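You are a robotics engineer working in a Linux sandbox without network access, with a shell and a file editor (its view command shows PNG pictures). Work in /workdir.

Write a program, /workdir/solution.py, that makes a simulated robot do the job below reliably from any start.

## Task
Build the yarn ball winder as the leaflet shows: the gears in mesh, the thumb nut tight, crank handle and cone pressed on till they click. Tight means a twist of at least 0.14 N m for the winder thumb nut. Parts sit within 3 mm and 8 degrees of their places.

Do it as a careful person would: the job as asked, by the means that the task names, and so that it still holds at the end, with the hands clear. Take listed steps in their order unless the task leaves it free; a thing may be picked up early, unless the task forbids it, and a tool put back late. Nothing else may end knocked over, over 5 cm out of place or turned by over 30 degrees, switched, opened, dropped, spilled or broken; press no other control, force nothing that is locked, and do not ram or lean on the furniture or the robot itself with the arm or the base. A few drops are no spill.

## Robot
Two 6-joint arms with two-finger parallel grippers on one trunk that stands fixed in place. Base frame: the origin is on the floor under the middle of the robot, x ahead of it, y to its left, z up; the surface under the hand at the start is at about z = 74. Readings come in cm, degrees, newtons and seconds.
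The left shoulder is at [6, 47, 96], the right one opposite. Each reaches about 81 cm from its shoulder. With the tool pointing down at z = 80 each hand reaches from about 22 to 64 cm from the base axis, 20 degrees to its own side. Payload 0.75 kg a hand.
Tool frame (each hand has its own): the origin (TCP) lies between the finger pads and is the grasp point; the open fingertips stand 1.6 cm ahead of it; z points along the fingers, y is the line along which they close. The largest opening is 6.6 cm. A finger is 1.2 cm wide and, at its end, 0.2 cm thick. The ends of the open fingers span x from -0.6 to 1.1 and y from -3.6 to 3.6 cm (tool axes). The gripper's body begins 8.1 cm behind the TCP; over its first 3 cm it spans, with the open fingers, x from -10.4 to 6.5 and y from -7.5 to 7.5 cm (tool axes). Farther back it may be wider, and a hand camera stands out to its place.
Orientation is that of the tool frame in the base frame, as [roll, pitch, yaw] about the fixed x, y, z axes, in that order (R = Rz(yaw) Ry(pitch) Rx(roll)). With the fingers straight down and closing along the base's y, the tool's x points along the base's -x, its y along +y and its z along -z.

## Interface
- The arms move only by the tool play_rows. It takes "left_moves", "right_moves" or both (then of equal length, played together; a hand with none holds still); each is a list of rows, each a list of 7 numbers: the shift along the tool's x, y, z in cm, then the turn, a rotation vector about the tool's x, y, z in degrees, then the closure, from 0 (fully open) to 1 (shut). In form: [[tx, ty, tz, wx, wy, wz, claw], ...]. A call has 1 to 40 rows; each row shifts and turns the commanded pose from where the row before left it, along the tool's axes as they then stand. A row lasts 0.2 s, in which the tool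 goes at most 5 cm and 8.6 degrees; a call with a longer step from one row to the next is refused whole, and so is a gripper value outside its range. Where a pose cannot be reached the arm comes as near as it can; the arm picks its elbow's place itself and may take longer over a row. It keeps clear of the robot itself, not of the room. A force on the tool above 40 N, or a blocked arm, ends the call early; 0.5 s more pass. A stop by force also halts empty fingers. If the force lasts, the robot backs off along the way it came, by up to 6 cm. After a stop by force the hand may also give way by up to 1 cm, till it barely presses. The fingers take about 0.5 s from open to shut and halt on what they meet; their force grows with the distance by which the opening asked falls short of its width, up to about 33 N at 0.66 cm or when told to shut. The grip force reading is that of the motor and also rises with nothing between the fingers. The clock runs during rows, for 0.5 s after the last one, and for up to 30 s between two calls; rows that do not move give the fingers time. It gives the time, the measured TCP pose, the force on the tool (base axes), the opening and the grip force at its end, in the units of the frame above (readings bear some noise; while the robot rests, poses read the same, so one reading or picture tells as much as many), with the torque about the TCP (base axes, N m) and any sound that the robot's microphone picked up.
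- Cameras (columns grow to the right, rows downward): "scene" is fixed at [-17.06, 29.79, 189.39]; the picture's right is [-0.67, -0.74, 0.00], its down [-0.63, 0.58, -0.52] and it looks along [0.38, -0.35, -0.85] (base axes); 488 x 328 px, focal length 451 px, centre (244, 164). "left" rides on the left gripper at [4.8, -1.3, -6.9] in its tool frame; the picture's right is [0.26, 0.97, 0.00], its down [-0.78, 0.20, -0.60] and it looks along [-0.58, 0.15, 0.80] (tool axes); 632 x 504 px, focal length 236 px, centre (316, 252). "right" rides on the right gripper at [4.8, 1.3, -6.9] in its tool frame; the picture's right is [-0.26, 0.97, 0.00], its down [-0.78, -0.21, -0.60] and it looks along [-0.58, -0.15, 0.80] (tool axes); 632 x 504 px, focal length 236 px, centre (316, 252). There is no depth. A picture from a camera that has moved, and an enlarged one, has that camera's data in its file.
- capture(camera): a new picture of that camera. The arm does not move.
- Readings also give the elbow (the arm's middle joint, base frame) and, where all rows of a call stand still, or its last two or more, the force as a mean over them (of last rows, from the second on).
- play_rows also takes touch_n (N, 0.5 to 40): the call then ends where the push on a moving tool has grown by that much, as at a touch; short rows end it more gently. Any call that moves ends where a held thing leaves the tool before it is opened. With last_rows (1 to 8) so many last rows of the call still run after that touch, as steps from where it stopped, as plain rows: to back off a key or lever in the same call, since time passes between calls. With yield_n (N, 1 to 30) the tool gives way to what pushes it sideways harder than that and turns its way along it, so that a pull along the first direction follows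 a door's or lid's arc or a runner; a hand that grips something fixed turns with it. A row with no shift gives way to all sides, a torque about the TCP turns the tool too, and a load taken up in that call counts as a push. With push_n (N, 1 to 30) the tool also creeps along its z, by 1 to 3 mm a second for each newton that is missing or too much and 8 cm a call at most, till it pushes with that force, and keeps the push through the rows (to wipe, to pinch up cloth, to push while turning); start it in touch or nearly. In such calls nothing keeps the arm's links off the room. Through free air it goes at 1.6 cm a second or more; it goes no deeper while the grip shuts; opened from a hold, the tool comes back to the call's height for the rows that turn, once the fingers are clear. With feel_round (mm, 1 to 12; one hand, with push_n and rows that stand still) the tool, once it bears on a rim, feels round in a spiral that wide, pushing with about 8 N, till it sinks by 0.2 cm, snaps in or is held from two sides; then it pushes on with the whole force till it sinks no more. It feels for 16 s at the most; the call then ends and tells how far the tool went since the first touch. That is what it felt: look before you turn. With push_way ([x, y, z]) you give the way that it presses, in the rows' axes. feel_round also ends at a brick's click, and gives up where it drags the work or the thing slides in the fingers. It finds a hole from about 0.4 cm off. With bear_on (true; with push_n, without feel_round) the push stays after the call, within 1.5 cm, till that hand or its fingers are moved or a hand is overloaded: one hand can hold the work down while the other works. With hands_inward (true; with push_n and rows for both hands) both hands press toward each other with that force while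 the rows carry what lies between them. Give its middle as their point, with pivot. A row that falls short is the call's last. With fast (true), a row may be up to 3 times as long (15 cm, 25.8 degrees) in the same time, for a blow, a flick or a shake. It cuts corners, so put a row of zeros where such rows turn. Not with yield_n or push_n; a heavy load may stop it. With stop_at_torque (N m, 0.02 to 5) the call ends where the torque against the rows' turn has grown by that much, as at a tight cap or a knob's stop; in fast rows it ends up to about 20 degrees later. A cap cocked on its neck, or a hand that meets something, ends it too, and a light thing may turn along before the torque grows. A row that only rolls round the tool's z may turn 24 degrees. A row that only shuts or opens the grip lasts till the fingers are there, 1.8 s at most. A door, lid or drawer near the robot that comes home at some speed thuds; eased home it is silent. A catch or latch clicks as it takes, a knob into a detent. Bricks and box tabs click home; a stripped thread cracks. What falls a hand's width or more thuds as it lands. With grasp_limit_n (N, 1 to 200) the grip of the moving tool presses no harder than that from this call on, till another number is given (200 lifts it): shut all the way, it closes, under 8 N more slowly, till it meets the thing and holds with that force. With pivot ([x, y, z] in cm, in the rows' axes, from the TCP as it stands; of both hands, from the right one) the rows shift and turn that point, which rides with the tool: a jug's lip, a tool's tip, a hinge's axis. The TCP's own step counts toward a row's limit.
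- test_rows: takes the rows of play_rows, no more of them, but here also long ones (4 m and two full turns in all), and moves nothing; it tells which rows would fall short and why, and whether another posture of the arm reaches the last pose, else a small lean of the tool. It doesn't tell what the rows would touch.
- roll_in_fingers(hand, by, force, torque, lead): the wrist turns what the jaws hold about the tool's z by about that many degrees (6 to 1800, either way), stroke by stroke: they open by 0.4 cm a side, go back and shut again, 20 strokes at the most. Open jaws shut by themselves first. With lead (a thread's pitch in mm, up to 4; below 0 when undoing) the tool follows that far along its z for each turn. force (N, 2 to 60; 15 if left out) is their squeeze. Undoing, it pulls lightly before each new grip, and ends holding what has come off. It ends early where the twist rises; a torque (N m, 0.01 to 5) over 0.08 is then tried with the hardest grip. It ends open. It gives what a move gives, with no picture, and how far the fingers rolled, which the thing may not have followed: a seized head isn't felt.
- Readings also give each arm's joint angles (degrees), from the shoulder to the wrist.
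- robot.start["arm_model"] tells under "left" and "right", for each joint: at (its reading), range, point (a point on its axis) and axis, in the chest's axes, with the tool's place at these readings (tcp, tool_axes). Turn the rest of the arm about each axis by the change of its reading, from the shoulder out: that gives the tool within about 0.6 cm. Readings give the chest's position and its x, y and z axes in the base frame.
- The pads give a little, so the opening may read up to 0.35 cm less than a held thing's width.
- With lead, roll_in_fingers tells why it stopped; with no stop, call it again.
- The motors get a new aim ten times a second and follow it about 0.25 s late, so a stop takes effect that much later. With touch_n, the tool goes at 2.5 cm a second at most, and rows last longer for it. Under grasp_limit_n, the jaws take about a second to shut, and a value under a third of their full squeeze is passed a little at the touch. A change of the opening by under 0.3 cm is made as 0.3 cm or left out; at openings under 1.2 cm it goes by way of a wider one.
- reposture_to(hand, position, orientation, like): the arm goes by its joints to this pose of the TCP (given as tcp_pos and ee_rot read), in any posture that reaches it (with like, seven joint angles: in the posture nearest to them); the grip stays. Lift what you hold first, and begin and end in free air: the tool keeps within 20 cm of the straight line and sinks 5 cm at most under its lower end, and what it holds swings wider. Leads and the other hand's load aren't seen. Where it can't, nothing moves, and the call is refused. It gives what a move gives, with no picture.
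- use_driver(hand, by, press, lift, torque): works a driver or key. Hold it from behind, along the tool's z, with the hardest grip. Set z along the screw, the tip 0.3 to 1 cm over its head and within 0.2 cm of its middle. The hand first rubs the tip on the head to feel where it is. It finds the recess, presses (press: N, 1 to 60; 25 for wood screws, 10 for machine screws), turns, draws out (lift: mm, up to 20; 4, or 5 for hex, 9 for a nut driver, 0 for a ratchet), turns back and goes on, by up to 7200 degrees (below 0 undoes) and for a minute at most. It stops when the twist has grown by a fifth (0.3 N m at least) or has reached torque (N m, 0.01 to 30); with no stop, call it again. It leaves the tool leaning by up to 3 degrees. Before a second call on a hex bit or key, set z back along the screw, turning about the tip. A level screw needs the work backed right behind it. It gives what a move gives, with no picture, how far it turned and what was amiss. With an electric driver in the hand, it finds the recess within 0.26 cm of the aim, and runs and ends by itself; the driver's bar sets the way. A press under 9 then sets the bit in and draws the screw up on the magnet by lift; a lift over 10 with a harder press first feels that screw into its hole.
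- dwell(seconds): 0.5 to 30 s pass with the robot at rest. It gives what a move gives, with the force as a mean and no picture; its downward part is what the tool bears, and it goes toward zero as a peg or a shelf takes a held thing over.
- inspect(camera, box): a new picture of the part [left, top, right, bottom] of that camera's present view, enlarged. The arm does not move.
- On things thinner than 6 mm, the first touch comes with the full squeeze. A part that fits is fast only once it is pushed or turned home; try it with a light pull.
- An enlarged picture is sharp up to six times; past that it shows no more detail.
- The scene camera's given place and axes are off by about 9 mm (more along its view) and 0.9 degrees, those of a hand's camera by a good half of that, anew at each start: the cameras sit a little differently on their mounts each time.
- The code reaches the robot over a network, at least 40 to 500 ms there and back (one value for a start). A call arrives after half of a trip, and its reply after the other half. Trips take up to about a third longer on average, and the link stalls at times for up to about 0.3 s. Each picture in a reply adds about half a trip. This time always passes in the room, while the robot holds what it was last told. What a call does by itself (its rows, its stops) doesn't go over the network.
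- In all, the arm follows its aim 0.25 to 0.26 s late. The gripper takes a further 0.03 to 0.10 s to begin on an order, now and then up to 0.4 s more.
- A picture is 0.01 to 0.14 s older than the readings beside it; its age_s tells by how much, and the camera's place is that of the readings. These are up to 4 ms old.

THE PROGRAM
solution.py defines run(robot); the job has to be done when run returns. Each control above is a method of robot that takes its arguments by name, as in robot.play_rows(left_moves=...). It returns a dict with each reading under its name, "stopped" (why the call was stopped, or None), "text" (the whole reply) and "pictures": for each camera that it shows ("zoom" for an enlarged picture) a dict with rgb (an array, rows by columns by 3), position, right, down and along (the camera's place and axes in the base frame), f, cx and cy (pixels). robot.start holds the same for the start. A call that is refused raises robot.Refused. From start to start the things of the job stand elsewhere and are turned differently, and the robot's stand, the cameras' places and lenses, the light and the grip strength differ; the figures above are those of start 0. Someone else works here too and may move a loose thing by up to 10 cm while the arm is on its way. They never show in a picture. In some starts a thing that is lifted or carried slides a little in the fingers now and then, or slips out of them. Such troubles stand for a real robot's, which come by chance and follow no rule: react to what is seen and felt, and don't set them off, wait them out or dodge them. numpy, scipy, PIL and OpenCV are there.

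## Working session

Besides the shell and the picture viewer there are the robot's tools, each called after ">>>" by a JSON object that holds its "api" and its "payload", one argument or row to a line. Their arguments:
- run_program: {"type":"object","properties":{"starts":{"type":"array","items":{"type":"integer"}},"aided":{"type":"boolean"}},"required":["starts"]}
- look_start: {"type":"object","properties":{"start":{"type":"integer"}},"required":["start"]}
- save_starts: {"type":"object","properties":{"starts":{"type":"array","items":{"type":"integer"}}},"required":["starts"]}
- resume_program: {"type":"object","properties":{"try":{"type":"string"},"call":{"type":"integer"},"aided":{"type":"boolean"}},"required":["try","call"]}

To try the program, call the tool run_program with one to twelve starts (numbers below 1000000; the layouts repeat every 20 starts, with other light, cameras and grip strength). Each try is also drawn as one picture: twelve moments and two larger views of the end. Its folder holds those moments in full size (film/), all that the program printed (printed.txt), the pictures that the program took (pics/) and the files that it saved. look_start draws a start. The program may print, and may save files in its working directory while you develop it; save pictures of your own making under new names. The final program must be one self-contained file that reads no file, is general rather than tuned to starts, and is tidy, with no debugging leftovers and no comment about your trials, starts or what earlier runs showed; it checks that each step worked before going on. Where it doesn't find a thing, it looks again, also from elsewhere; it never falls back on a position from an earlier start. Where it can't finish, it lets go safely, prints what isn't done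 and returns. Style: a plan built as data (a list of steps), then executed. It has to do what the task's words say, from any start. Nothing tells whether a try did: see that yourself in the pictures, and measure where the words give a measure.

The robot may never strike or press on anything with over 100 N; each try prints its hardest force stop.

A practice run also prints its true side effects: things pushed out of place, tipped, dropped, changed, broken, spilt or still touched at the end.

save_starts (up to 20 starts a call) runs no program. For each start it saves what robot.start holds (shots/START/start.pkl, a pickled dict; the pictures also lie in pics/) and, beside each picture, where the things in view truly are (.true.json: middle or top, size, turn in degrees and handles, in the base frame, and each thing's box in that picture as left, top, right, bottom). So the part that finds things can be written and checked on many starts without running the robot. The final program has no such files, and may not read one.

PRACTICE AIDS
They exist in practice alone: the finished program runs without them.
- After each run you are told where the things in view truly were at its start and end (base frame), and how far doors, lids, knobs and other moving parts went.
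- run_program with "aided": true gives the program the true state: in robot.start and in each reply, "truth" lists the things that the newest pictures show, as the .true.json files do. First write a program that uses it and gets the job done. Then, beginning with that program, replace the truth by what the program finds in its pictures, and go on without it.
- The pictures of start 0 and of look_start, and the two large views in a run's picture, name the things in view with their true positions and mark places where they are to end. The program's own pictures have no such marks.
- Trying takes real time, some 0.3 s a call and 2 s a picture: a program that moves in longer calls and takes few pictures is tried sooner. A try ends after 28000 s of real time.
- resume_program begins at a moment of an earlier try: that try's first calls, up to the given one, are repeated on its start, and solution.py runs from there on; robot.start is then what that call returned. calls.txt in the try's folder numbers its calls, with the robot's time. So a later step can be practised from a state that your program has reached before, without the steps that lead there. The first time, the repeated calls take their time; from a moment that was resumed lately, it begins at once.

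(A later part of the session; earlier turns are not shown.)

```bash
cd /workdir && cat m/j_handling.py m/k_fastening.py; cat x_dev.py x_drop.py x_main.py
```

```text
# ---------------------------------------------------------------- measuring close up

SEEN, FAINTLY_SEEN = 0.36, 0.28
NUT_COLLAR = Shape().lathe([(0.7, 0.05), (0.7, 1.2)], outline=0).ring(0.76, 0)


def turned(part, turns):
    """The part's pose turned about its middle by each of the rotation vectors (degrees)."""
    return [twist(np.r_[0, 0, 0, turn * DEG], part.middle) @ part.pose for turn in turns]


def spins_of(part):
    """The turns about its own axis (degrees) by which a toothed part may have crept."""
    return (0, -4, 4, 8) if part.kind in TOOTHED else (0,)


def best_fit(views, kind, starts, weight, screens):
    """The best fit from any of the starts; one that is reversed from the first has to be clearly better."""
    fits = [fit(views, kind.shape, start, weight, screens, slack=0.3) for start in starts]
    best = max(fits, key=lambda found: found.score + 0.04 * found.pose[:3, 2] @ starts[0][:3, 2])
    return best._replace(pose=best_twin(views, kind, best.pose, screens, loyalty=3))


def spun(kind, pose):
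    """The pose, turned about its own axis over the pitch of the thing's teeth."""
    return [pose @ frame(rot_z(spin - kind.spins[2])) for spin in kind.spins] if kind in TOOTHED else [pose]


def end_for_end(kind, pose):
    return pose @ twist(np.r_[0, 0, 0, np.pi, 0, 0], kind.shape.middle)


def by_collar(view, pose, screens):
    """The nut's pose or its reverse, by whether the face that the camera sees has the faint collar."""
    facing = unit(view.eye - pose[:3, 3]) @ pose[:3, 2]
    collar_seen = pose if facing < 0 else end_for_end(NUT, pose)
    agreement = agreement_in(view, NUT_COLLAR, collar_seen, screens, faint=0.1)
    if abs(facing) < 0.5 or len(agreement) < 16 or 0.2 < agreement.mean() < 0.35:
        return pose
    return pose if (facing < 0) == (agreement.mean() > 0.3) else end_for_end(NUT, pose)


def measure_loose(bench, part, reach):
    """Measures a part that should lie within reach of its known place, though perhaps the other way round."""
    kind, view, screens = part.kind, look(bench.arm, surroundings(part, reach)), bench.others(part)
    lies = abs(part.pose[2, 2]) < 0.7
    headings = range(-12, 13, 4) if lies or kind is GUIDE else [0]
    poses = [pose for other in turned(part, np.outer(headings, UP)) for pose in spun(kind, other)]
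    starts = [part.pose] + search(view, part.shape, poses, reach, screens)[:3]
    if kind is CRANK and lies:
        starts += search(view, part.shape, [end_for_end(kind, pose) for pose in poses], reach, screens)[:2]
    found = best_fit([view], kind, starts, rest_weight(kind, part.pose, 0.4), screens)
    note("loose", part, found)
    if found.score < SEEN:
        bench.lose(part)
        raise Setback(f"the {part.name} is not where it was")
    pose = by_collar(view, found.pose, screens) if kind is NUT else found.pose
    part.put(levelled(kind, surfaced(view, kind, pose)))


def measure_held(bench):
    """Measures how the part sits in the fingers, where it may have slid or swung; returns the view."""
    arm, part = bench.arm, bench.arm.held
    view, closing = look(arm, surroundings(part, 1.3)), arm.pose[:3, 1]
    across, askew = np.cross(part.pose[:3, 2], closing), np.arcsin(part.pose[:3, 2] @ closing) / DEG
    straighter = np.linspace(0, -askew, int(abs(askew) / 6) + 1) if abs(askew) < 60 else [0]
    against_pads = np.r_[0, 0, 0, across] / (0.7 * DEG if abs(askew) < 6 else 4 * DEG)
    fits = []
    for swings, reach, enough in ((range(-18, 19, 6), 0.8, 0.5), (range(-64, 65, 8), 1.8, 0)):
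        turns = [swing * closing + angle * unit(across) for swing in swings for angle in straighter]
        poses = [pose @ frame(rot_z(spin * DEG)) for pose in turned(part, turns) for spin in spins_of(part)]
        starts = [part.pose] + search(view, part.shape, poses, reach, level=False)[:3]
        fits.append(best_fit([view], part.kind, starts, spread(0.3, 5) + np.outer(against_pads, against_pads),
                             bench.others(part)))
        if fits[-1].score > enough:
            break
    found = fits[-1] if fits[-1].score > fits[0].score + 0.08 else fits[0]
    note("held", part, found)
    if found.score > FAINTLY_SEEN:
        part.put(found.pose, arm)
    return view


def measure_winder(bench, close_view):
    """Measures how the gears on the base are turned, and then the base together with them."""
    base, whole = bench.base, base_shape()
    views = [look(bench.arm, surroundings(base, 0.5)), close_view]
    gears = [thing for thing in bench.things if thing.fitted and thing.kind in (LARGE_GEAR, SMALL_GEAR)]
    for gear in gears:
        riders = [thing for thing in bench.things if thing.carrier is gear and thing.kind is CRANK]
        shape = Shape().add(gear.shape, frame())
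        for rider in riders:
            shape.add(rider.shape, rider.local)
        found = best_fit(views, gear.kind._replace(shape=shape), spun(gear.kind, gear.pose),
                         spread(0.15, (0.3, 0.3, 5)), bench.others(gear, *riders))
        note("gear", gear, found)
        if found.score > SEEN and found.count > 30:
            gear.local = frame(rot_z(heading_of(invert(base.pose) @ found.pose)), gear.local[:3, 3])
        whole.add(gear.shape, gear.local)
    found = fit(views, whole, base.pose, spread(0.15, 0.3), bench.others(base, *gears), bench.home, slack=0.3)
    note("base", base, found)
    base.put(found.pose)


def put_on_seat(bench, part, height):
    """Notes that the part stands on the axis of its seat at that height."""
    host = bench.named(part.seat.host.name)[0]
    turn = rot_z(heading_of(invert(host.pose) @ part.pose))
    part.put(host.pose @ frame(turn, part.seat.place + height * UP), host)


def height_over_seat(bench, part):
    """Measures how far above its place a part on the winder is, from elsewhere if need be."""
    arm, seat, screens = bench.arm, part.seat, bench.others(part)
    put_on_seat(bench, part, seat.catch)
    for vantage in [None, *varied(arm, vantages(bench, arm, part.middle, 18), 2)]:
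        if vantage is not None:
            bench.travel(arm, vantage)
        view = look(arm, surroundings(part, 1.5))
        measure_winder(bench, view)
        starts = [part.pose @ frame(rot_z(spin * DEG), (0, 0, height - seat.catch))
                  for height in np.arange(0, seat.depth, 0.1) for spin in spins_of(part)]
        starts.sort(key=lambda pose: -agreement_in(view, part.shape, pose, screens).sum())
        found = best_fit([view], part.kind, starts[:5], spread((0.05, 0.05, 0.5), (1, 1, 5)), screens)
        height = found.pose[2, 3] - part.pose[2, 3] + seat.catch
        note("over", part, found, height)
        if found.score > SEEN:
            part.put(found.pose)
            put_on_seat(bench, part, height)
            return height
    bench.lose(part)
    raise Setback(f"the {part.name} is not on the winder")


# ---------------------------------------------------------------- taking and leaving parts

EMPTY = 0.7
HOPS = [0.06 * np.sqrt(n) * rot_z(2.4 * n)[0] for n in (0, 0, *range(1, 15))]


def take(bench, move):
    """Closes in on the part, looking again on the way, grips it and lifts it free."""
    arm, part = move.arm, move.part
    planned = part.pose @ move.grasp
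    part.tried.append(planned)
    bench.travel(arm, backed(planned, STAND_OFFS[0]))
    arm.grip(move.opening)
    for stand_off, reach in zip(STAND_OFFS, (1.5, 0.6)):
        arm.settle(backed(part.pose @ move.grasp, stand_off), within=0.3)
        measure_loose(bench, part, reach)
        drift = difference(part.pose @ move.grasp, planned, planned[:3, 3])
        if np.linalg.norm(drift[:3]) > 1.2 or np.linalg.norm(drift[3:]) > 12 * DEG:
            raise Setback(f"the {part.name} lies otherwise than it did")
    tool = part.pose @ move.grasp
    arm.settle(tool, within=0.12, tries=3, step=0.6)
    note("arrive", arm.pose[:3, 3] - tool[:3, 3])
    if np.linalg.norm((arm.pose - tool)[:3, 3]) > 0.7:
        raise Setback(f"the fingers are held up near the {part.name}")
    arm.grip(0)
    note("grip", arm.opening, move.width)
    if not max(move.width - 0.6, EMPTY) < arm.opening < move.opening - 0.25:
        raise Setback(f"the fingers have missed the {part.name}")
    part.put(part.pose, arm)
    arm.held, part.tried = part, []
    lift_free(arm)
    measure_held(bench)


def lift_free(arm):
    arm.glide(shifted(arm.pose, UP * (lift_of(arm.held) + 0.5)), step=0.4)
    arm.held.seat = None


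def bring(arm, pose, **how):
    """Settles the hand so that the part which it holds has this pose."""
    arm.settle(pose @ invert(arm.held.local), arm.held.local[:3, 3], **how)


def let_go(arm, opening):
    arm.follow([arm.joints])
    arm.held.put(arm.held.pose)
    arm.held = None
    arm.grip(opening)


def withdraw(bench):
    """Draws the hand back along its fingers: by 4 cm, or further where that is free. If it is backed up, it rises."""
    arm = bench.arm
    tools = np.array([backed(arm.pose, by) for by in (4, 6, 8)] + [shifted(arm.pose, 4 * UP)])
    room = bench.room(tools, hand_points(round(arm.opening, 1)))
    free = (room > 0) & (joint_room(joints_for(arm.shoulder, tools)) > 0)
    backed_up = room[0] < min(room[-1], 0) - 0.5
    arm.glide(tools[-1 if backed_up else np.cumprod(free[1:3]).sum()], step=0.6)


def set_down(bench, move):
    """Puts the held part on the table."""
    arm, part = move.arm, move.part
    above = shifted(move.goal, UP * rise_at(None))
    bench.travel(arm, above @ invert(part.local))
    measure_held(bench)
    bring(arm, above, within=0.2)
    arm.glide(shifted(move.goal, -0.3 * UP) @ invert(part.local), step=0.25)
    note("down", part.pose[:3, 3] - move.goal[:3, 3], difference(part.pose, move.goal, part.middle)[3:] / DEG)
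    let_go(arm, move.opening)
    part.put(move.goal)
    part.halts, part.misses = part.halts + 1, 0
    withdraw(bench)
    measure_loose(bench, part, 1.0)


def seated_pose(bench, move):
    """Of the poses that the part may have on its seat, the one nearest to the move's goal."""
    return max(seated_poses(bench, move.seat), key=lambda pose: np.trace(pose[:3, :3].T @ move.goal[:3, :3]))


def goal_in_view(bench, move):
    """Measures the held part and the winder in the same picture; returns the seated pose."""
    measure_winder(bench, measure_held(bench))
    return seated_pose(bench, move)


def line_up(bench, move, aside):
    """Holds the part just above the way in to its seat, but for aside; returns the pose that it then aims at."""
    arm, part = move.arm, move.part
    for _ in range(4):
        goal = shifted(goal_in_view(bench, move), aside)
        above = shifted(goal, UP * rise_at(move.seat))
        miss = difference(above, part.pose, part.pose[:3, 3])
        note("miss", miss[:3], miss[3:] / DEG)
        if np.linalg.norm(miss[:3]) < 0.35 and np.linalg.norm(miss[3:]) < 1.5 * DEG:
            break
        bring(arm, above, within=0.08, step=0.5)
    bring(arm, shifted(goal, UP * (move.seat.depth + 0.35)), within=0.08, tries=3, step=0.2)
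    note("lined", part.pose[:3, 3] - goal[:3, 3])
    return goal


def lower(bench, move, goal, height, step):
    """Lowers the held part to that height over the goal; returns the height at which it is then seen."""
    arm, part = move.arm, move.part
    arm.glide(shifted(goal, UP * height) @ invert(part.local), step)
    goal = goal_in_view(bench, move)
    note("lower", height, part.pose[:3, 3] - goal[:3, 3], difference(part.pose, goal, goal[:3, 3])[3:] / DEG, arm.reply[arm.side + "_wrist_force"])
    return part.pose[2, 3] - goal[2, 3]


def insert(bench, move):
    """Finds the way in, in hops; lowers the part as far as it slides by itself, and lets go of it."""
    arm, part, seat = move.arm, move.part, move.seat
    travel = seat.depth - seat.catch
    bench.travel(arm, shifted(move.goal, UP * rise_at(seat)) @ invert(part.local))
    part.misses += 1
    for either in bench.arms:
        either.heard = ""
    for hop in HOPS:
        goal = line_up(bench, move, hop)
        part.seat = seat
        if lower(bench, move, goal, seat.depth - 0.65, 0.1) < seat.depth - min(0.26, 0.4 * travel):
            break
        arm.glide(shifted(arm.pose, UP * HOVER), step=0.3)
        part.seat = None
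    else:
        raise Setback(f"the {part.name} does not find its way in")
    if travel > 0.65 and lower(bench, move, seated_pose(bench, move), seat.catch - 0.2, 0.2) > seat.depth - 0.7:
        raise Setback(f"the {part.name} does not slide on")
    let_go(arm, move.opening)
    withdraw(bench)


def perform(bench, move):
    """Does the next half of a move: the taking, or, with the part in hand, the leaving."""
    note("move", move.part, move.arm.side, "held" if move.arm.held else "take", "seat" if move.seat else "table", round(lean_of(move.part.pose @ move.grasp)), round(lean_of(move.goal @ move.grasp)), float(move.cost), float(move.opening), move.part.middle, move.goal[:3, 3], round(tilt_of(move.goal) / DEG))
    if move.arm.held is None:
        take(bench, move)
    elif move.seat:
        insert(bench, move)
    else:
        set_down(bench, move)


def put_on(bench, kind, seat):
    """Sees to it that a part of this kind stands on the seat, as far down as it slides by itself; returns it."""
    for _ in range(12):
        if bench.lost or not bench.loose(kind):
            seek_missing(bench)
        parts = bench.loose(kind)
        if not parts:
            raise Setback(f"the {kind.name} is nowhere to be seen")
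        for part in parts:
            if part.seat is seat and height_over_seat(bench, part) < seat.catch + 0.3:
                return part
        perform(bench, choose_move(bench, parts, seat))
    raise Setback(f"the {kind.name} does not get to its place")


def recover(bench):
    """Gets the hand free after a setback. It keeps a part that it still holds."""
    arm, part = bench.arm, bench.arm.held
    arm.anchor()
    low = arm.pose[2, 3] < HIGH_FLOOR + 5
    if part:
        arm.grip(0)
        if arm.opening > EMPTY:
            return lift_free(arm) if low else None
        let_go(arm, 3)
        if not part.seat:
            bench.lose(part)
    elif arm.claw == 1:
        arm.grip(arm.opening + 1)
    if low:
        withdraw(bench)


# ---------------------------------------------------------------- fastening

NUT_OPENING = 3.8
NUT_TORQUE = 0.28
ROLL_STIFFNESS = 0.15 / DEG
FINGERTIP = np.array([0.35, 0, 1.6])


def over_nut(arm, nut, roll):
    """The upright tool pose in which the wrist, at this roll, turns about the nut's axis."""
    tool = frame(rot_y(np.pi), nut.pose[:3, 3] + 2.05 * UP)
    return tool @ frame(rot_z(roll - arm.joints_at(tool)[5]))


def clear_stroke(bench, nut):
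    """The first and last roll of the longest stroke in which the hand touches nothing."""
    rolls = np.arange(-150, 151, 10) * DEG
    clear = bench.room(np.array([over_nut(bench.arm, nut, roll) for roll in rolls]), hand_points(NUT_OPENING),
                       [nut, *bench.named(LARGE_GEAR.name)]) > 0.3
    stretches = np.split(np.arange(len(rolls)), np.flatnonzero(np.diff(clear)) + 1)
    longest = max(stretches, key=lambda stretch: clear[stretch].sum())
    return rolls[longest[0]], rolls[longest[-1]]


def holds_torque(arm):
    """Turns on, a little at a time; returns whether the twist rises well above that of a tight nut."""
    for _ in range(14):
        arm.roll(2.5 * DEG, 1.3 * DEG)
        by_lag = (arm.order[5] - arm.joints[5]) * ROLL_STIFFNESS
        by_motor = arm.reply[arm.side + "_ft_torque"][2]
        note("torque", by_lag, by_motor, arm.joints[5] / DEG)
        if min(by_lag, by_motor) > 0.7 * NUT_TORQUE and by_lag + by_motor > 2 * NUT_TORQUE:
            return True
    return False


def screw_down(bench, nut):
    """Runs the nut down its thread stroke by stroke, and tightens it."""
    arm, height, stopped = bench.arm, nut.local[2, 3] - nut.seat.place[2], False
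    first, last = clear_stroke(bench, nut)
    for _ in range(int(9 * 2 * np.pi / (last - first + 0.1)) + 3):
        tool = over_nut(arm, nut, first)
        if np.linalg.norm((arm.pose - tool)[:3, 3]) > 1:
            bench.travel(arm, backed(tool, 3))
            arm.grip(NUT_OPENING)
        arm.settle(tool, within=0.1, tries=3, step=0.6)
        arm.grip(0)
        if abs(arm.opening - 2.7) > 0.4:
            raise Setback("the fingers have missed the thumb nut")
        if height > nut.seat.catch - 0.15:
            arm.glide(shifted(arm.pose, -0.15 * UP))
        tight = (stopped or height < 0.05) and holds_torque(arm)
        stopped = not tight and arm.roll(last - arm.joints[5], 8 * DEG, stop_at_torque=0.1)
        note("stroke", height, tight, stopped, arm.joints[5] / DEG, arm.opening)
        arm.grip(NUT_OPENING)
        if stopped:
            arm.anchor()
        if tight:
            return withdraw(bench)
        arm.roll(first - arm.joints[5], 22 * DEG)
        height = height_over_seat(bench, nut)
    raise Setback("the thumb nut does not come tight")


def top_of(part):
    return apply(part.pose, UP * part.shape.corners[:, 2].max())


def pressing_way(bench, part):
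    """The arm that can best press on top of the part, and its pose with the shut fingertips at the origin."""
    hands = np.array([hand_pose((0, 0, 0), heading, tilt) @ frame(place=-FINGERTIP)
                      for heading in range(-180, 180, 15) for tilt in range(-32, 33, 8)])
    stations = [shifted(hands, top_of(part) + by * UP) for by in (-0.3, 3)]
    costs = crowding(bench, stations, hand_points(0), [part]) + lean_cost(hands, 15)
    costs = np.array([costs + stations_cost(arm, stations)[0] for arm in bench.arms])
    if not np.isfinite(costs.min()):
        raise Setback(f"no hand can press on the {part.name}")
    arm, hand = np.unravel_index(costs.argmin(), costs.shape)
    return bench.arms[arm], hands[hand]


def has_clicked(bench):
    return any(word in arm.heard for arm in bench.arms for word in ("snap", "click"))


def press_home(bench, part):
    """Presses on top of the part with the shut fingertips, harder and harder, till it clicks."""
    arm, hand = pressing_way(bench, part)
    bench.travel(arm, shifted(hand, top_of(part) + 3 * UP))
    height_over_seat(bench, part)
    bench.travel(arm, shifted(hand, top_of(part) + 3 * UP))
    arm.grip(0)
    arm.settle(shifted(hand, top_of(part) + 0.5 * UP), FINGERTIP, within=0.1, tries=3)
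    arm.glide(shifted(hand, top_of(part) - 0.2 * UP), step=0.2)
    for force in (8, 12, 15, 18, 21, 24, 27, 30, 30):
        arm.push(force)
        off = apply(arm.pose, FINGERTIP) - top_of(part)
        note("push", force, off, arm.heard, arm.reply["stopped"])
        if has_clicked(bench) or arm.reply["stopped"] or off[2] < -1.2:
            break
    arm.anchor()
    arm.glide(shifted(hand, top_of(part) + 5 * UP), step=0.6)
    arm.grip(4)
    if not has_clicked(bench):
        raise Setback(f"the {part.name} has not clicked")


# ================= development only
import pickle, time, traceback, base64, zlib
LOG = []
SEATS = [step.arguments for step in PLAN if step.arguments]
np.set_printoptions(precision=2, suppress=True, linewidth=200)
_View_init = View.__init__
TRUTH = {}
def _view_init(self, arm, picture):
    _View_init(self, arm, picture)
    if not getattr(arm.robot, 'is_dev', False): return
    self.number = len(LOG)
    rgb = np.asarray(picture['rgb']).clip(0, 255).astype(np.uint8)
    LOG.append(dict(side=arm.side, joints=arm.joints, opening=arm.opening, errors=arm.errors, f=picture['f'], cx=picture['cx'], cy=picture['cy'], call=arm.robot.calls,
                    rgb=cv2.imencode('.jpg', rgb, [1, 95, cv2.IMWRITE_JPEG_SAMPLING_FACTOR, cv2.IMWRITE_JPEG_SAMPLING_FACTOR_444])[1],
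                    state=state_of(BENCH[0]) if BENCH else None, truth=arm.robot.truth))
View.__init__ = _view_init
BENCH = []
KINDS = {k: v for k, v in globals().items() if isinstance(v, Kind)}
def state_of(bench):
    ids = {id(t): i for i, t in enumerate(bench.things)}; ids.update({id(a): a.side for a in bench.arms}); ids[id(None)] = None
    return dict(things=[dict(kind=[k for k, v in KINDS.items() if v is t.kind][0], local=t.local, pose=t.pose, fitted=t.fitted, seat=[i for i, (k, s) in enumerate(SEATS) if s is t.seat], carrier=ids.get(id(t.carrier))) for t in bench.things], home=bench.home, edge=bench.edge, floor=bench.floor, arm=bench.arms.index(bench.arm),
                arms=[dict({k: getattr(a, k) for k in ('errors', 'falling', 'claw', 'order', 'given_mount', 'shoulder', 'joints', 'opening')}, lag=a.lag.copy(), held=ids.get(id(a.held))) for a in bench.arms])
def restore(bench, st, offline=False):
    bench.things = [Thing(KINDS[t['kind']], t['local']) for t in st['things']]
    arms = {a.side: a for a in bench.arms}
    for th, t in zip(bench.things, st['things']):
        th.fitted = t['fitted']; th.seat = SEATS[t['seat'][0]][1] if t.get('seat') else None; c = t['carrier']
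        th.carrier = None if c is None else arms[c] if isinstance(c, str) else bench.things[c]
    bench.arm = bench.arms[st.get('arm', 0)]; bench.home = st['home']; bench.floor = st['floor']; bench.edge = st.get('edge') or (st['home'][0, 3] - 22.5 if st['home'] is not None else None); bench.base = (bench.named('base') or [None])[0]
    for a, d in zip(bench.arms, st['arms']):
        for k, v in d.items():
            if offline or k not in ('joints', 'opening'): setattr(a, k, v)
        a.held = None if d['held'] is None else bench.things[d['held']]
class DevRobot:
    is_dev = True
    def __init__(self, robot, calls=0):
        self.r = robot; self.start = robot.start; self.Refused = robot.Refused; self.calls = calls; self.truth = robot.start.get('truth'); self.trace = []
    def __getattr__(self, name):
        f = getattr(self.r, name)
        def call(**kw):
            self.calls += 1
            r = f(**kw)
            if r.get('truth'): self.truth = [t for t in r['truth'] if 'size' in t]
            if name not in ('inspect', 'capture'): self.trace.append((self.calls, name, kw, {k: v for k, v in r.items() if k not in ('pictures', 'truth')}))
            return r
        return call
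STATES = {}
def mark(bench, name):
    STATES[name] = (bench.robot.calls, state_of(bench))
def dump(bench):
    pickle.dump(dict(views=LOG, states=STATES, trace=bench.robot.trace, lens={s: {k: (v if k != 'rgb' else np.shape(v)) for k, v in bench.robot.start['pictures'][s].items()} for s in ('left', 'right')}), open('log.pkl', 'wb')); open('notes.txt', 'w').write('\n'.join(NOTES))
def note(tag, *a):
    out = []
    for x in a:
        if isinstance(x, Thing): th = x; out.append(x.name)
        elif isinstance(x, Fit):
            d = difference(x.pose, th.pose, th.middle); out.append(f"s{x.score:.2f} n{x.count} d{d[:3]} {np.round(d[3:]/DEG,1)}")
        elif isinstance(x, float): out.append(f"{x:.2f}")
        else: out.append(str(np.round(x, 2)) if isinstance(x, (np.ndarray, list)) else str(x))
    b = BENCH[0] if BENCH else None
    if VERBOSE[0]: print(f"c{b.robot.calls if b else 0} v{len(LOG)-1} {tag}", *out)
    NOTES.append(f"c{b.robot.calls if b else 0} v{len(LOG)-1} {tag} " + ' '.join(out))
VERBOSE = [True]; NOTES = []
def begin(robot):
    """A bench, restored from the embedded state if there is one."""
    st = globals().get('RESUME')
    if st is None:
        bench = Bench(DevRobot(robot)); BENCH.append(bench); return bench
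    st = pickle.loads(zlib.decompress(base64.b64decode(st)))
    dev = DevRobot(robot, st['calls']); dev.start = dict(robot.start, pictures={s: dict(p, rgb=np.zeros(p['rgb'], np.uint8)) for s, p in st['lens'].items()})
    if 'left_tcp_pos' not in dev.start: dev.start = dict(robot.dwell(seconds=0.5), pictures=dev.start['pictures']); dev.calls += 1
    bench = Bench(dev); BENCH.append(bench); restore(bench, st['state']); return bench

_go = Bench.go
DROPPED = set(); DICE = []
def _dropping_go(self, arm, goal):
    if not DICE: DICE.append(np.random.default_rng(int(abs(sum(self.robot.start['left_tcp_pos'])) * 100 + np.sum(self.robot.start['pictures']['left']['rgb'][::50, ::50]))))
    rng = DICE[0]
    if arm.held and arm.held.name not in DROPPED and rng.random() < 0.45:
        DROPPED.add(arm.held.name)
        corners = self.route(arm, arm.pose, goal, moving_points(round(arm.opening, 1), arm.held, arm.held.local), [arm.held], ALL_WAYS)
        if corners is not None:
            path = eased(corners, 3 * DEG); k = max(2, int(len(path) * rng.uniform(0.15, 0.95)))
            arm.follow(path[:k], rest=0); at = arm.held.middle
            arm.grip(arm.opening + 0.8); arm.grip(0)
            note("DROP", arm.held, at); raise Setback("dropped " + arm.held.name[:6])
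    return _go(self, arm, goal)
Bench.go = _dropping_go

def run(robot):
    bench = begin(robot); VERBOSE[0] = False
    first = globals().get('FIRST', 0); t0 = time.time(); left = list(PLAN[first:globals().get('UNTIL', 99)])
    import io, contextlib
    out = io.StringIO()
    try:
        with contextlib.redirect_stdout(out):
            while left:
                mark(bench, f"s{PLAN.index(left[0])}"); note("STEP", left[0].title)
                if not carry_out(bench, left[0], after_setback=bool(globals().get('SETBACK')) and left[0] is PLAN[first]): break
                left.pop(0)
            mark(bench, 'end')
            carry_out(bench, LAST_STEP, after_setback=bool(left))
    except Exception:
        traceback.print_exc(file=__import__('sys').stdout, limit=-3)
    print([l.split(": ")[-1][:40] for l in out.getvalue().split("\n")][:14], 'LEFT', len(left), 'calls', bench.robot.calls, 'views', len(LOG), 'cpu', round(time.process_time()), 'MB', __import__('resource').getrusage(0).ru_maxrss // 1024)
    dump(bench)
```

```bash
cd /workdir && cat m/d_vision.py m/f_finding.py
```

```text
# ---------------------------------------------------------------- measuring in pictures

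GAMMA = 2.2
Fit = namedtuple("Fit", "pose weight score count")


def camera_of(picture):
    axes = np.array([picture["right"], picture["down"], picture["along"]], float).T
    return frame(Rotation.from_matrix(axes).as_matrix(), picture["position"])


def sample(image, pixels):
    pixels = pixels.astype(np.float32) - 0.5
    return cv2.remap(image, pixels[..., 0], pixels[..., 1], cv2.INTER_LINEAR, borderMode=cv2.BORDER_REPLICATE)


class View:
    """A picture from a hand camera. Its pose follows the arm's calibration as that improves."""

    def __init__(self, arm, picture):
        self.arm, self.joints = arm, arm.joints
        self.rgb = np.asarray(picture["rgb"])
        self.focal, self.centre = picture["f"], np.array([picture["cx"], picture["cy"]])
        self.fingers = finger_solids(arm.opening)
        self.light = cv2.GaussianBlur((self.rgb.astype(np.float32) + 4) ** GAMMA, (0, 0), 0.8)
        self.soft = cv2.GaussianBlur(np.sqrt(self.rgb.astype(np.float32) + 4), (0, 0), 0.8)
        self.grains = {}
        self.update()

    def update(self):
        self.tool = self.arm.tool_at(self.joints, self.arm.errors)
        self.camera = self.tool @ self.arm.mount(self.arm.errors)
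        self.eye = self.camera[:3, 3]

    def pixels(self, points):
        local = apply(invert(self.camera), points)
        return local[..., :2] / np.maximum(local[..., 2:], 1e-3) * self.focal + self.centre

    def ray(self, pixel):
        return self.camera[:3, :3] @ np.r_[(pixel - self.centre) / self.focal, 1]

    def scale(self, point):
        """Pixels to the cm at that point."""
        return self.focal / max((point - self.eye) @ self.camera[:3, 2], 1)

    def shows(self, points, screens=(), past_fingers=True):
        """Which points lie in the picture and are hidden neither by the fingers nor by the screens."""
        pixels = self.pixels(points)
        shown = ((pixels > 3) & (pixels < np.array(self.rgb.shape[1::-1]) - 3)).all(1)
        solids = [(thing.shape, thing.pose, 0.03) for thing in screens]
        for shape, pose, margin in solids + [(self.fingers, self.tool, 0.1)] * past_fingers:
            back = invert(pose)
            shown[shown] = ~shape.hides(apply(back, points[shown]), apply(back, self.eye), margin)
        return shown

    def edges(self, shape, pose, screens=()):
        """The shape's visible edge points: where they are, their pixels and their normals in the picture."""
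        eye = apply(invert(pose), self.eye)
        points, tangents = shape.outline(eye)
        open_ = ~shape.hides(points, eye)
        points, tangents = apply(pose, points[open_]), tangents[open_] @ pose[:3, :3].T
        shown = self.shows(points, screens, past_fingers=bool(shape.faces))
        points, pixels = points[shown], self.pixels(points[shown])
        along = self.pixels(points + 1e-3 * tangents[shown]) - pixels
        return points, pixels, unit(along[:, ::-1] * [-1, 1])

    def nearest_edges(self, pixels, normals, sigma):
        """For each pixel, the offset along its normal to the likeliest edge, and that edge's strength."""
        steps = np.arange(-int(2.5 * sigma) - 3, int(2.5 * sigma) + 4)
        lines = pixels[:, None] + steps[None, :, None] * normals[:, None]
        profile = sum(sample(self.light, lines + k * normals[:, None, ::-1] * [1, -1]) for k in (-1.5, 0, 1.5)) / 3
        slope = np.linalg.norm(profile[:, 2:] - profile[:, :-2], axis=2)
        contrast = np.linalg.norm(profile[:, 3:-1] ** (0.5 / GAMMA) - profile[:, 1:-3] ** (0.5 / GAMMA), axis=2)
        a, b, c = slope[:, :-2], slope[:, 1:-1], slope[:, 2:]
        offset = steps[2:-2] + np.clip(0.5 * (a - c) / np.minimum(a - 2 * b + c, -1e-6), -0.5, 0.5)
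        strength = contrast ** 2 / (contrast ** 2 + 0.64) * ((b >= a) & (b > c))
        best = np.arange(len(pixels)), (strength * np.exp(-0.5 * (offset / sigma) ** 2)).argmax(1)
        return offset[best], strength[best]

    def grain(self, shrink=1, faint=0.3):
        """The direction of the edge at each pixel as a doubled angle, fading out where edges are faint."""
        if (shrink, faint) not in self.grains:
            image = cv2.resize(self.soft, None, fx=1 / shrink, fy=1 / shrink, interpolation=cv2.INTER_AREA)
            gx, gy = cv2.Sobel(image, -1, 1, 0) / 8, cv2.Sobel(image, -1, 0, 1) / 8
            xx, yy, xy = [product.sum(2) for product in (gx * gx, gy * gy, gx * gy)]
            grain = np.dstack([xx - yy, 2 * xy]) / (xx + yy + faint ** 2)[..., None]
            self.grains[shrink, faint] = cv2.GaussianBlur(grain, (0, 0), 0.6)
        return self.grains[shrink, faint]


def doubled(normals):
    return np.c_[normals[:, 0] ** 2 - normals[:, 1] ** 2, 2 * normals[:, 0] * normals[:, 1]].astype(np.float32)


def search(view, shape, poses, reach, screens=(), level=True, faint=0.3):
    """Slides each pose across the picture by up to reach; returns the best places, best first.

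    With level, the poses keep their height; without, their distance from the camera.
    """
    found = []
    scale = view.scale(apply(poses[len(poses) // 2], shape.middle))
    shrink = int(np.clip(max(scale * min(shape.radius, 3) / 22, scale * reach / 45), 1, 6))
    span = int(min(reach * scale / shrink, 70)) + 1
    grain = np.pad(view.grain(shrink, faint), ((span, span), (span, span), (0, 0)))
    for pose in poses:
        points, pixels, normals = view.edges(shape, pose, screens)
        if len(pixels) < 12:
            continue
        keep = np.random.default_rng(0).permutation(len(pixels))[:140]
        total = sum(grain[y:y + 2 * span + 1, x:x + 2 * span + 1] @ direction for (x, y), direction in
                    zip(np.minimum(pixels[keep] // shrink, np.array(grain.shape[1::-1]) - 2 * span - 1).astype(int),
                        doubled(normals[keep])))
        row, column = np.unravel_index(total.argmax(), total.shape)
        middle = points.mean(0)
        ray = view.ray(view.pixels(middle) + (np.array([column, row]) - span) * shrink)
        axis = UP if level and unit(ray)[2] < -0.3 else view.camera[:3, 2]
        place = view.eye + ray * ((middle - view.eye) @ axis) / (ray @ axis)
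        found.append((total.max() / (len(keep) + 10), shifted(pose, place - middle)))
    return [pose for _, pose in sorted(found, key=lambda item: -item[0])]


def fit(views, shape, start, weight, screens=(), prior=None, slack=0.2):
    """Moves the shape until its edges lie on those in the views.

    weight tells how firmly the pose is tied to prior, slack how far off (cm) start may be.
    The result has the weight that the pictures alone give, and how well the edges agree (up to 1).
    """
    pose, prior = start, start if prior is None else prior
    evidence = np.zeros((6, 6))
    for share in (1, 0.7, 0.5, 0.3, 0.2, 0, 0):
        centre = apply(pose, shape.middle)
        terms = []
        for view in views:
            points, pixels, normals = view.edges(shape, pose, screens)
            if len(points) < 6:
                continue
            sigma = np.clip(share * slack * view.scale(centre), 1.1, 14)
            offset, strength = view.nearest_edges(pixels, normals, sigma)
            local = apply(invert(view.camera), points)
            across = np.c_[normals, -(normals * local[:, :2]).sum(1) / local[:, 2]] * view.focal / local[:, 2:]
            across = across @ view.camera[:3, :3].T
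            terms.append(np.c_[across, np.cross(points - centre, across), offset] / (0.5 * sigma))
            terms[-1] = np.c_[terms[-1], strength * min(1, 80 / len(points))]
        if not terms:
            return Fit(pose, evidence, 0.0, 0)
        terms = np.concatenate(terms)
        slopes, offset, strength = terms[:, :6], terms[:, 6], terms[:, 7]
        step, pull = np.zeros(6), weight @ difference(prior, pose, centre)
        for _ in range(4):
            trust = strength / (1 + 0.7 * (offset - slopes @ step) ** 2) ** 2
            evidence = slopes.T * trust @ slopes
            step = np.linalg.solve(evidence + weight, slopes.T * trust @ offset + pull)
        pose = twist(step, centre) @ pose
    agreement = np.concatenate([agreement_in(view, shape, pose, screens) for view in views])
    return Fit(pose, evidence, agreement.sum() / (len(agreement) + 5), len(agreement))


def agreement_in(view, shape, pose, screens, faint=0.3):
    _, pixels, normals = view.edges(shape, pose, screens)
    return (sample(view.grain(1, faint), pixels[None])[0] * doubled(normals)).sum(1) if len(pixels) else np.zeros(0)


# ---------------------------------------------------------------- finding things

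GRID_STEP, OFF_TABLE = 0.25, 1000.0
GRID = np.stack(np.meshgrid(np.arange(15, 90, GRID_STEP), np.arange(-61, 30, GRID_STEP), indexing="ij"), -1)
FLAT_TOPS = {BASE.name: DECK, HOLDER.name: 1.8, LARGE_GEAR.name: 1.0}
Find = namedtuple("Find", "pose merit")


def grid_at(height, every=1):
    cells = GRID[::every, ::every]
    return np.dstack([cells, np.full(cells.shape[:2], height)])


def colours_at(view, points):
    """The colour at these points, in the terms of Kind.colour."""
    if not hasattr(view, "table_colour"):
        table = grid_at(TABLE, 6)[8:32].reshape(-1, 3)
        table = table[view.shows(table)]
        seen = sample(view.soft, view.pixels(table)[None])[0] if len(table) > 20 else view.soft.reshape(-1, 3)[::97]
        logs = 2 * np.log(seen)
        greyness = np.linalg.norm(np.diff(logs, axis=1), axis=1) + 0.3 * abs(logs[:, 1] - np.median(logs[:, 1]))
        view.table_colour = np.median(logs[greyness <= np.quantile(greyness, 0.6)], axis=0)
    logs = 2 * np.log(sample(view.soft, view.pixels(points))) - view.table_colour
    return np.stack([logs[..., 0] - logs[..., 1], logs[..., 1] - logs[..., 2], logs[..., 1]], -1)


def likeness(view, kind, points):
    """From 0 to 1, how well the colour at these points suits the kind."""
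    colours, (low, high) = colours_at(view, points), np.array(kind.colour).T
    return np.clip(np.minimum(colours - low, high - colours) / [0.08, 0.1, 0.25] + 0.5, 0, 1).prod(-1)


def ground(edge, things=()):
    """The grid, at the height of the table or of the flat top of one of the things; out of sight short of the edge."""
    points = grid_at(TABLE).reshape(-1, 3)
    points[points[:, 0] < edge, 2] = OFF_TABLE
    for thing in things:
        if thing.name in FLAT_TOPS and tilt_of(thing.pose) < 5 * DEG:
            top = thing.pose[2, 3] + FLAT_TOPS[thing.name]
            over = thing.shape.distance(apply(invert(thing.pose), points * [1, 1, 0] + (top - 0.3) * UP)) < 0
            points[over, 2] = np.maximum(points[over, 2], top)
    return points.reshape(*GRID.shape[:2], 3)


def table_edge(views, screens, inside):
    """Where the table begins: the last x short of inside at which the colour changes all along y."""
    cells, steps = grid_at(TABLE)[:, 40:-40:4], []
    for view in views:
        colours = colours_at(view, cells)
        shown = view.shows(cells.reshape(-1, 3), screens).reshape(cells.shape[:2])
        steps.append(np.where(shown[6:] & shown[:-6], np.linalg.norm(colours[6:] - colours[:-6], axis=2), -1))
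    rows = [row[row >= 0] for row in np.concatenate(steps, axis=1)]
    return max((x - 0.5 for x, row in zip(cells[3:-3, 0, 0], rows)
                if x < inside and len(row) > 90 and np.quantile(row, 0.25) > 0.16), default=cells[0, 0, 0])


def patches(view, kind, screens, count, floor):
    """The points of the floor grid where the view has the best patches of the kind's colour and size."""
    cells = floor + UP * min(apply(kind.rests[0], kind.shape.middle)[2], 2)
    shown = view.shows(cells[::2, ::2].reshape(-1, 3), screens).reshape(cells[::2, ::2].shape[:2]).astype(np.float32)
    shown = cv2.erode(cv2.resize(shown, GRID.shape[1::-1]), np.ones((3, 3)))
    like = (likeness(view, kind, cells) * shown).astype(np.float32)
    sigma = kind.size / GRID_STEP
    merit = cv2.GaussianBlur(like, (0, 0), 0.55 * sigma) - 1.2 * cv2.GaussianBlur(like, (0, 0), 1.5 * sigma)
    places = []
    merit[floor[..., 2] == OFF_TABLE] = 0
    while len(places) < count and merit.max() > 0.04:
        places.append(floor[np.unravel_index(merit.argmax(), merit.shape)])
        merit[np.linalg.norm(GRID - places[-1][:2], axis=2) < 1.3 * kind.size + 0.5] = 0
    return places


def colour_share(view, kind, pose, screens):
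    """How much of the thing, if it were there, has its colour."""
    corners = kind.shape.corners
    inner = apply(pose, np.r_[0.75 * corners + 0.25 * kind.shape.middle, 0.55 * corners + 0.45 * kind.shape.middle])
    inner = inner[view.shows(inner, screens)]
    return likeness(view, kind, inner[None]).mean() if len(inner) else 0.0


def rest_weight(kind, pose, height=0.12):
    """How firmly lying on a flat top fixes a pose. A rod may well be propped up on something."""
    if rest_near(kind, pose) is None or (kind in (CRANK, GUIDE) and tilt_of(pose) > 45 * DEG):
        return spread((3, 3, 0.5), 10)
    return spread((3, 3, height), (2.5, 2.5, 15) if kind is GUIDE else (0.7, 0.7, 15))


def surfaced(view, kind, pose):
    """The pose, drawn towards the camera as far as it takes to get the thing out of the table."""
    sight = view.eye - apply(pose, kind.shape.middle)
    return shifted(pose, sight / sight[2] * max(TABLE - 0.3 - apply(pose, kind.shape.corners)[:, 2].min(), 0))


def best_twin(views, kind, pose, screens, loyalty=0):
    """Of the turns that look alike, the one that the views support best; with loyalty, the nearer count more."""
    twins, steps = [pose @ frame(rot_z(angle)) for angle in around(kind.twins)], np.arange(kind.twins)
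    support = [sum((agreement_in(view, kind.shape, twin, screens) - 0.35).sum() for view in views) for twin in twins]
    return twins[np.argmax(support - loyalty * np.minimum(steps, kind.twins - steps).clip(0, 3))]


def matches(view, kind, families, place, reach, screens):
    """For each family of poses, the best way in which one of them fits the view near place."""
    for family in families:
        poses = search(view, kind.shape, [resting(kind, pose, place) for pose in family], reach, screens)
        fits = [fit([view], kind.shape, pose, rest_weight(kind, pose), screens, slack=0.35)
                for pose in poses[:1 if len(family) < 6 else 3]]
        yield from sorted(fits, key=lambda found: -found.score)[:1]


def merit_of(views, kind, pose, screens):
    """How well edges and colour agree with this pose in all the views that show the place."""
    total = weights = 0.0
    middle = apply(pose, kind.shape.middle)
    for view in views:
        sketch = apply(pose, kind.shape.corners)
        share = view.shows(sketch, screens).mean()
        if share > 0.4:
            found = fit([view], kind.shape, pose, spread((0.3, 0.3, 0.1), (0.5, 0.5, 2)), screens, slack=0.3)
            weight = share ** 2 * min(view.scale(middle) / 12, 1.5)
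            total += weight * (found.score + 0.3 * colour_share(view, kind, found.pose, screens))
            weights += weight
    return total / (weights + 0.15)


def detect(views, kind, families, screens, floor, extra_places=(), count=3):
    """Everything in the views that may be of this kind, in a pose of one of the families; the likeliest first."""
    finds = []
    for view in views:
        places = [(place, 0.6 * kind.size + 0.8) for place in patches(view, kind, screens, count, floor)]
        places += [(place, 5) for place in extra_places if view.shows(place[None] + UP, screens)[0]]
        finds += [(found.score * min(found.count / 60, 1), surfaced(view, kind, found.pose)) for place, reach in places
                  for found in matches(view, kind, families, place, reach, screens) if found.score > 0.22]
    ranked = []
    for _, pose in sorted(finds, key=lambda item: -item[0])[:14]:
        same = [np.linalg.norm(apply(pose, kind.shape.middle) - apply(other.pose, kind.shape.middle)) < 0.5
                and pose[:3, 2] @ other.pose[:3, 2] > 0.98 and (kind.twins > 1 or pose[:3, 0] @ other.pose[:3, 0] > 0.98)
                for other in ranked]
        if not any(same):
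            pose = best_twin(views, kind, pose, screens)
            ranked.append(Find(pose, merit_of(views, kind, pose, screens)))
    ranked.sort(key=lambda find: -find.merit)
    return sorted([propped(views, kind, find, screens) for find in ranked[:3]] + ranked[3:], key=lambda find: -find.merit)


def propped(views, kind, find, screens):
    """The find at the slant and height that all the views give together, unless it rests and that fits as well."""
    showing = [view for view in views if view.shows(apply(find.pose, kind.shape.corners), screens).mean() > 0.4]
    if len(showing) < 2 or not kind.grips:
        return find
    pose = find.pose
    for slack in (0.7, 0.3):
        pose = fit(showing, kind.shape, pose, spread(1, 15), screens, slack=slack).pose
    pose = surfaced(showing[0], kind, pose)
    merit = merit_of(views, kind, pose, screens)
    margin = -0.02 if rest_near(kind, find.pose) is None else 0.06
    return Find(pose, merit) if merit > find.merit + margin else find


# ---------------------------------------------------------------- calibration

# The pose of a landmark in the camera's frame, with its weight. Without one, that of the hand's own fingertips.
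Sighting = namedtuple("Sighting", "arm joints seen weight mark")

USUAL_ERRORS = np.r_[np.full(6, 1.5), 0.01, 0.15, 0.3, 1, 1, 0.01] * DEG
USUAL_ERRORS = np.r_[USUAL_ERRORS, np.full(3, 0.4), np.full(3, 0.4 * DEG)]


def sighting(view, shape, found, mark=None):
    """A sighting whose weight allows for what the arm's model leaves out."""
    lever = np.eye(6)
    lever[:3, 3:] = np.cross(apply(found.pose, shape.middle) - view.tool[:3, 3], np.eye(3))
    doubt = np.linalg.inv(spread(0.06, 0.12) if mark else spread(0.02, 0.25))
    weight = np.linalg.inv(np.linalg.inv(found.weight + spread(30, 90)) + lever @ doubt @ lever.T)
    return Sighting(view.arm, view.joints, invert(view.camera) @ found.pose, weight, mark)


def calibrate(arms, marks, sightings):
    """Finds the arms' errors, and the landmarks' poses on the table, that explain all the sightings best."""
    def misfit(seen, errors, step):
        tool, mark = seen.arm.tool_at(seen.joints, errors), seen.mark
        pose = twist(step, mark.pose[:3, 3]) @ mark.pose if mark else tool
        centre = apply(pose, mark.shape.middle) if mark else pose[:3, 3]
        return difference(tool @ seen.arm.mount(errors) @ seen.seen, pose, centre)

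    first_mark = 18 * len(arms)
    firmness = np.r_[np.tile(USUAL_ERRORS, len(arms)), np.tile([50, 50, 0.05, 1e-4, 1e-4, 1], len(marks))] ** -2.0
    for _ in range(3):
        level = [difference(frame(rot_z(heading_of(mark.pose)), np.r_[mark.pose[:2, 3], TABLE]), mark.pose,
                            mark.pose[:3, 3]) for mark in marks]
        normal, pull = np.diag(firmness), firmness * np.concatenate([-arm.errors for arm in arms] + level)
        for seen in sightings:
            columns = np.r_[18 * arms.index(seen.arm) + np.arange(18),
                            first_mark + 6 * marks.index(seen.mark or marks[0]) + np.arange(6)]
            miss = misfit(seen, seen.arm.errors, np.zeros(6))
            slopes = np.array([misfit(seen, seen.arm.errors + d[:18], d[18:]) - miss for d in np.eye(24) * 1e-5]) / 1e-5
            weight = seen.weight / (1 + miss @ seen.weight @ miss / 40)
            normal[np.ix_(columns, columns)] += slopes @ weight @ slopes.T
            pull[columns] -= slopes @ weight @ miss
        steps = np.linalg.solve(normal, pull)
        for arm, step in zip(arms, steps[:first_mark].reshape(-1, 18)):
            arm.errors = arm.errors + step
        for mark, step in zip(marks, steps[first_mark:].reshape(-1, 6)):
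            mark.put(twist(step, mark.pose[:3, 3]) @ mark.pose)


def sight_fingers(views):
    """Measures the open fingertips in the mean of several like views, where only they stay sharp."""
    view = views[0]
    mean = View(view.arm, {"rgb": np.mean([other.rgb for other in views], axis=0), "f": view.focal,
                           "cx": view.centre[0], "cy": view.centre[1]})
    shape = finger_edges(view.arm.opening)
    nearer = [shifted(mean.tool, mean.camera[:3, 2] * step) for step in np.arange(-1.8, 1.9, 0.2)]
    start = search(mean, shape, nearer, 1.5, level=False, faint=1.2)[0]
    found = fit([mean], shape, start, spread(1, 0.5), slack=0.1)
    return sighting(mean, shape, found)


def sight_mark(view, mark, reach):
    """Measures a landmark in a view in which it may be off by up to reach; None if too little of it shows."""
    start = mark.pose
    if reach > 0.5:
        turned = [twist(np.r_[0, 0, 0, 0, 0, a * DEG * reach / 5], mark.middle) @ start for a in range(-8, 9, 2)]
        start = next(iter(search(view, mark.shape, turned, reach, level=False)), start)
    found = fit([view], mark.shape, start, spread(reach, reach), slack=0.15 + 0.12 * reach)
    well_seen = found.score > 0.4 and found.count > len(mark.shape.points) / 3
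    return sighting(view, mark.shape, found, mark) if well_seen else None


def find_base(views):
    """The base's pose from the view that shows it best, before any calibration; or None."""
    fits = []
    for view in views:
        for place in patches(view, BASE, (), 2, grid_at(TABLE)):
            poses = [resting(BASE, frame(), place, heading) for heading in BASE.spins]
            for pose in search(view, BASE.shape, poses, 6)[:1]:
                along = [pose @ frame(rot_z(twin), (x, 0, 0)) for twin in around(2) for x in range(-9, 10, 3)]
                for start in search(view, BASE.shape, along, 3)[:4]:
                    found = fit([view], BASE.shape, start, spread(3, 3), slack=1.2)
                    fits.append(fit([view], BASE.shape, found.pose, spread(3, 3), slack=0.5))
    fits = [found for found in fits if found.score > 0.45 and found.count > 150]
    return max(fits, key=lambda found: found.score * found.count).pose if fits else None


def find_leaflet(view):
    """The leaflet's pose from a view towards the back of the table, or None."""
    poses = [resting(LEAFLET, frame(), (x, y, TABLE), heading)
             for x in (60, 70, 80, 90) for y in range(-32, 13, 4) for heading in LEAFLET.spins]
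    fits = [fit([view], LEAFLET.shape, pose, rest_weight(LEAFLET, pose), slack=1)
            for pose in search(view, LEAFLET.shape, poses, 5.5)[:12]]
    best = max(fits, key=lambda found: found.score * found.count, default=None)
    return best.pose if best and best.score > 0.5 else None
```

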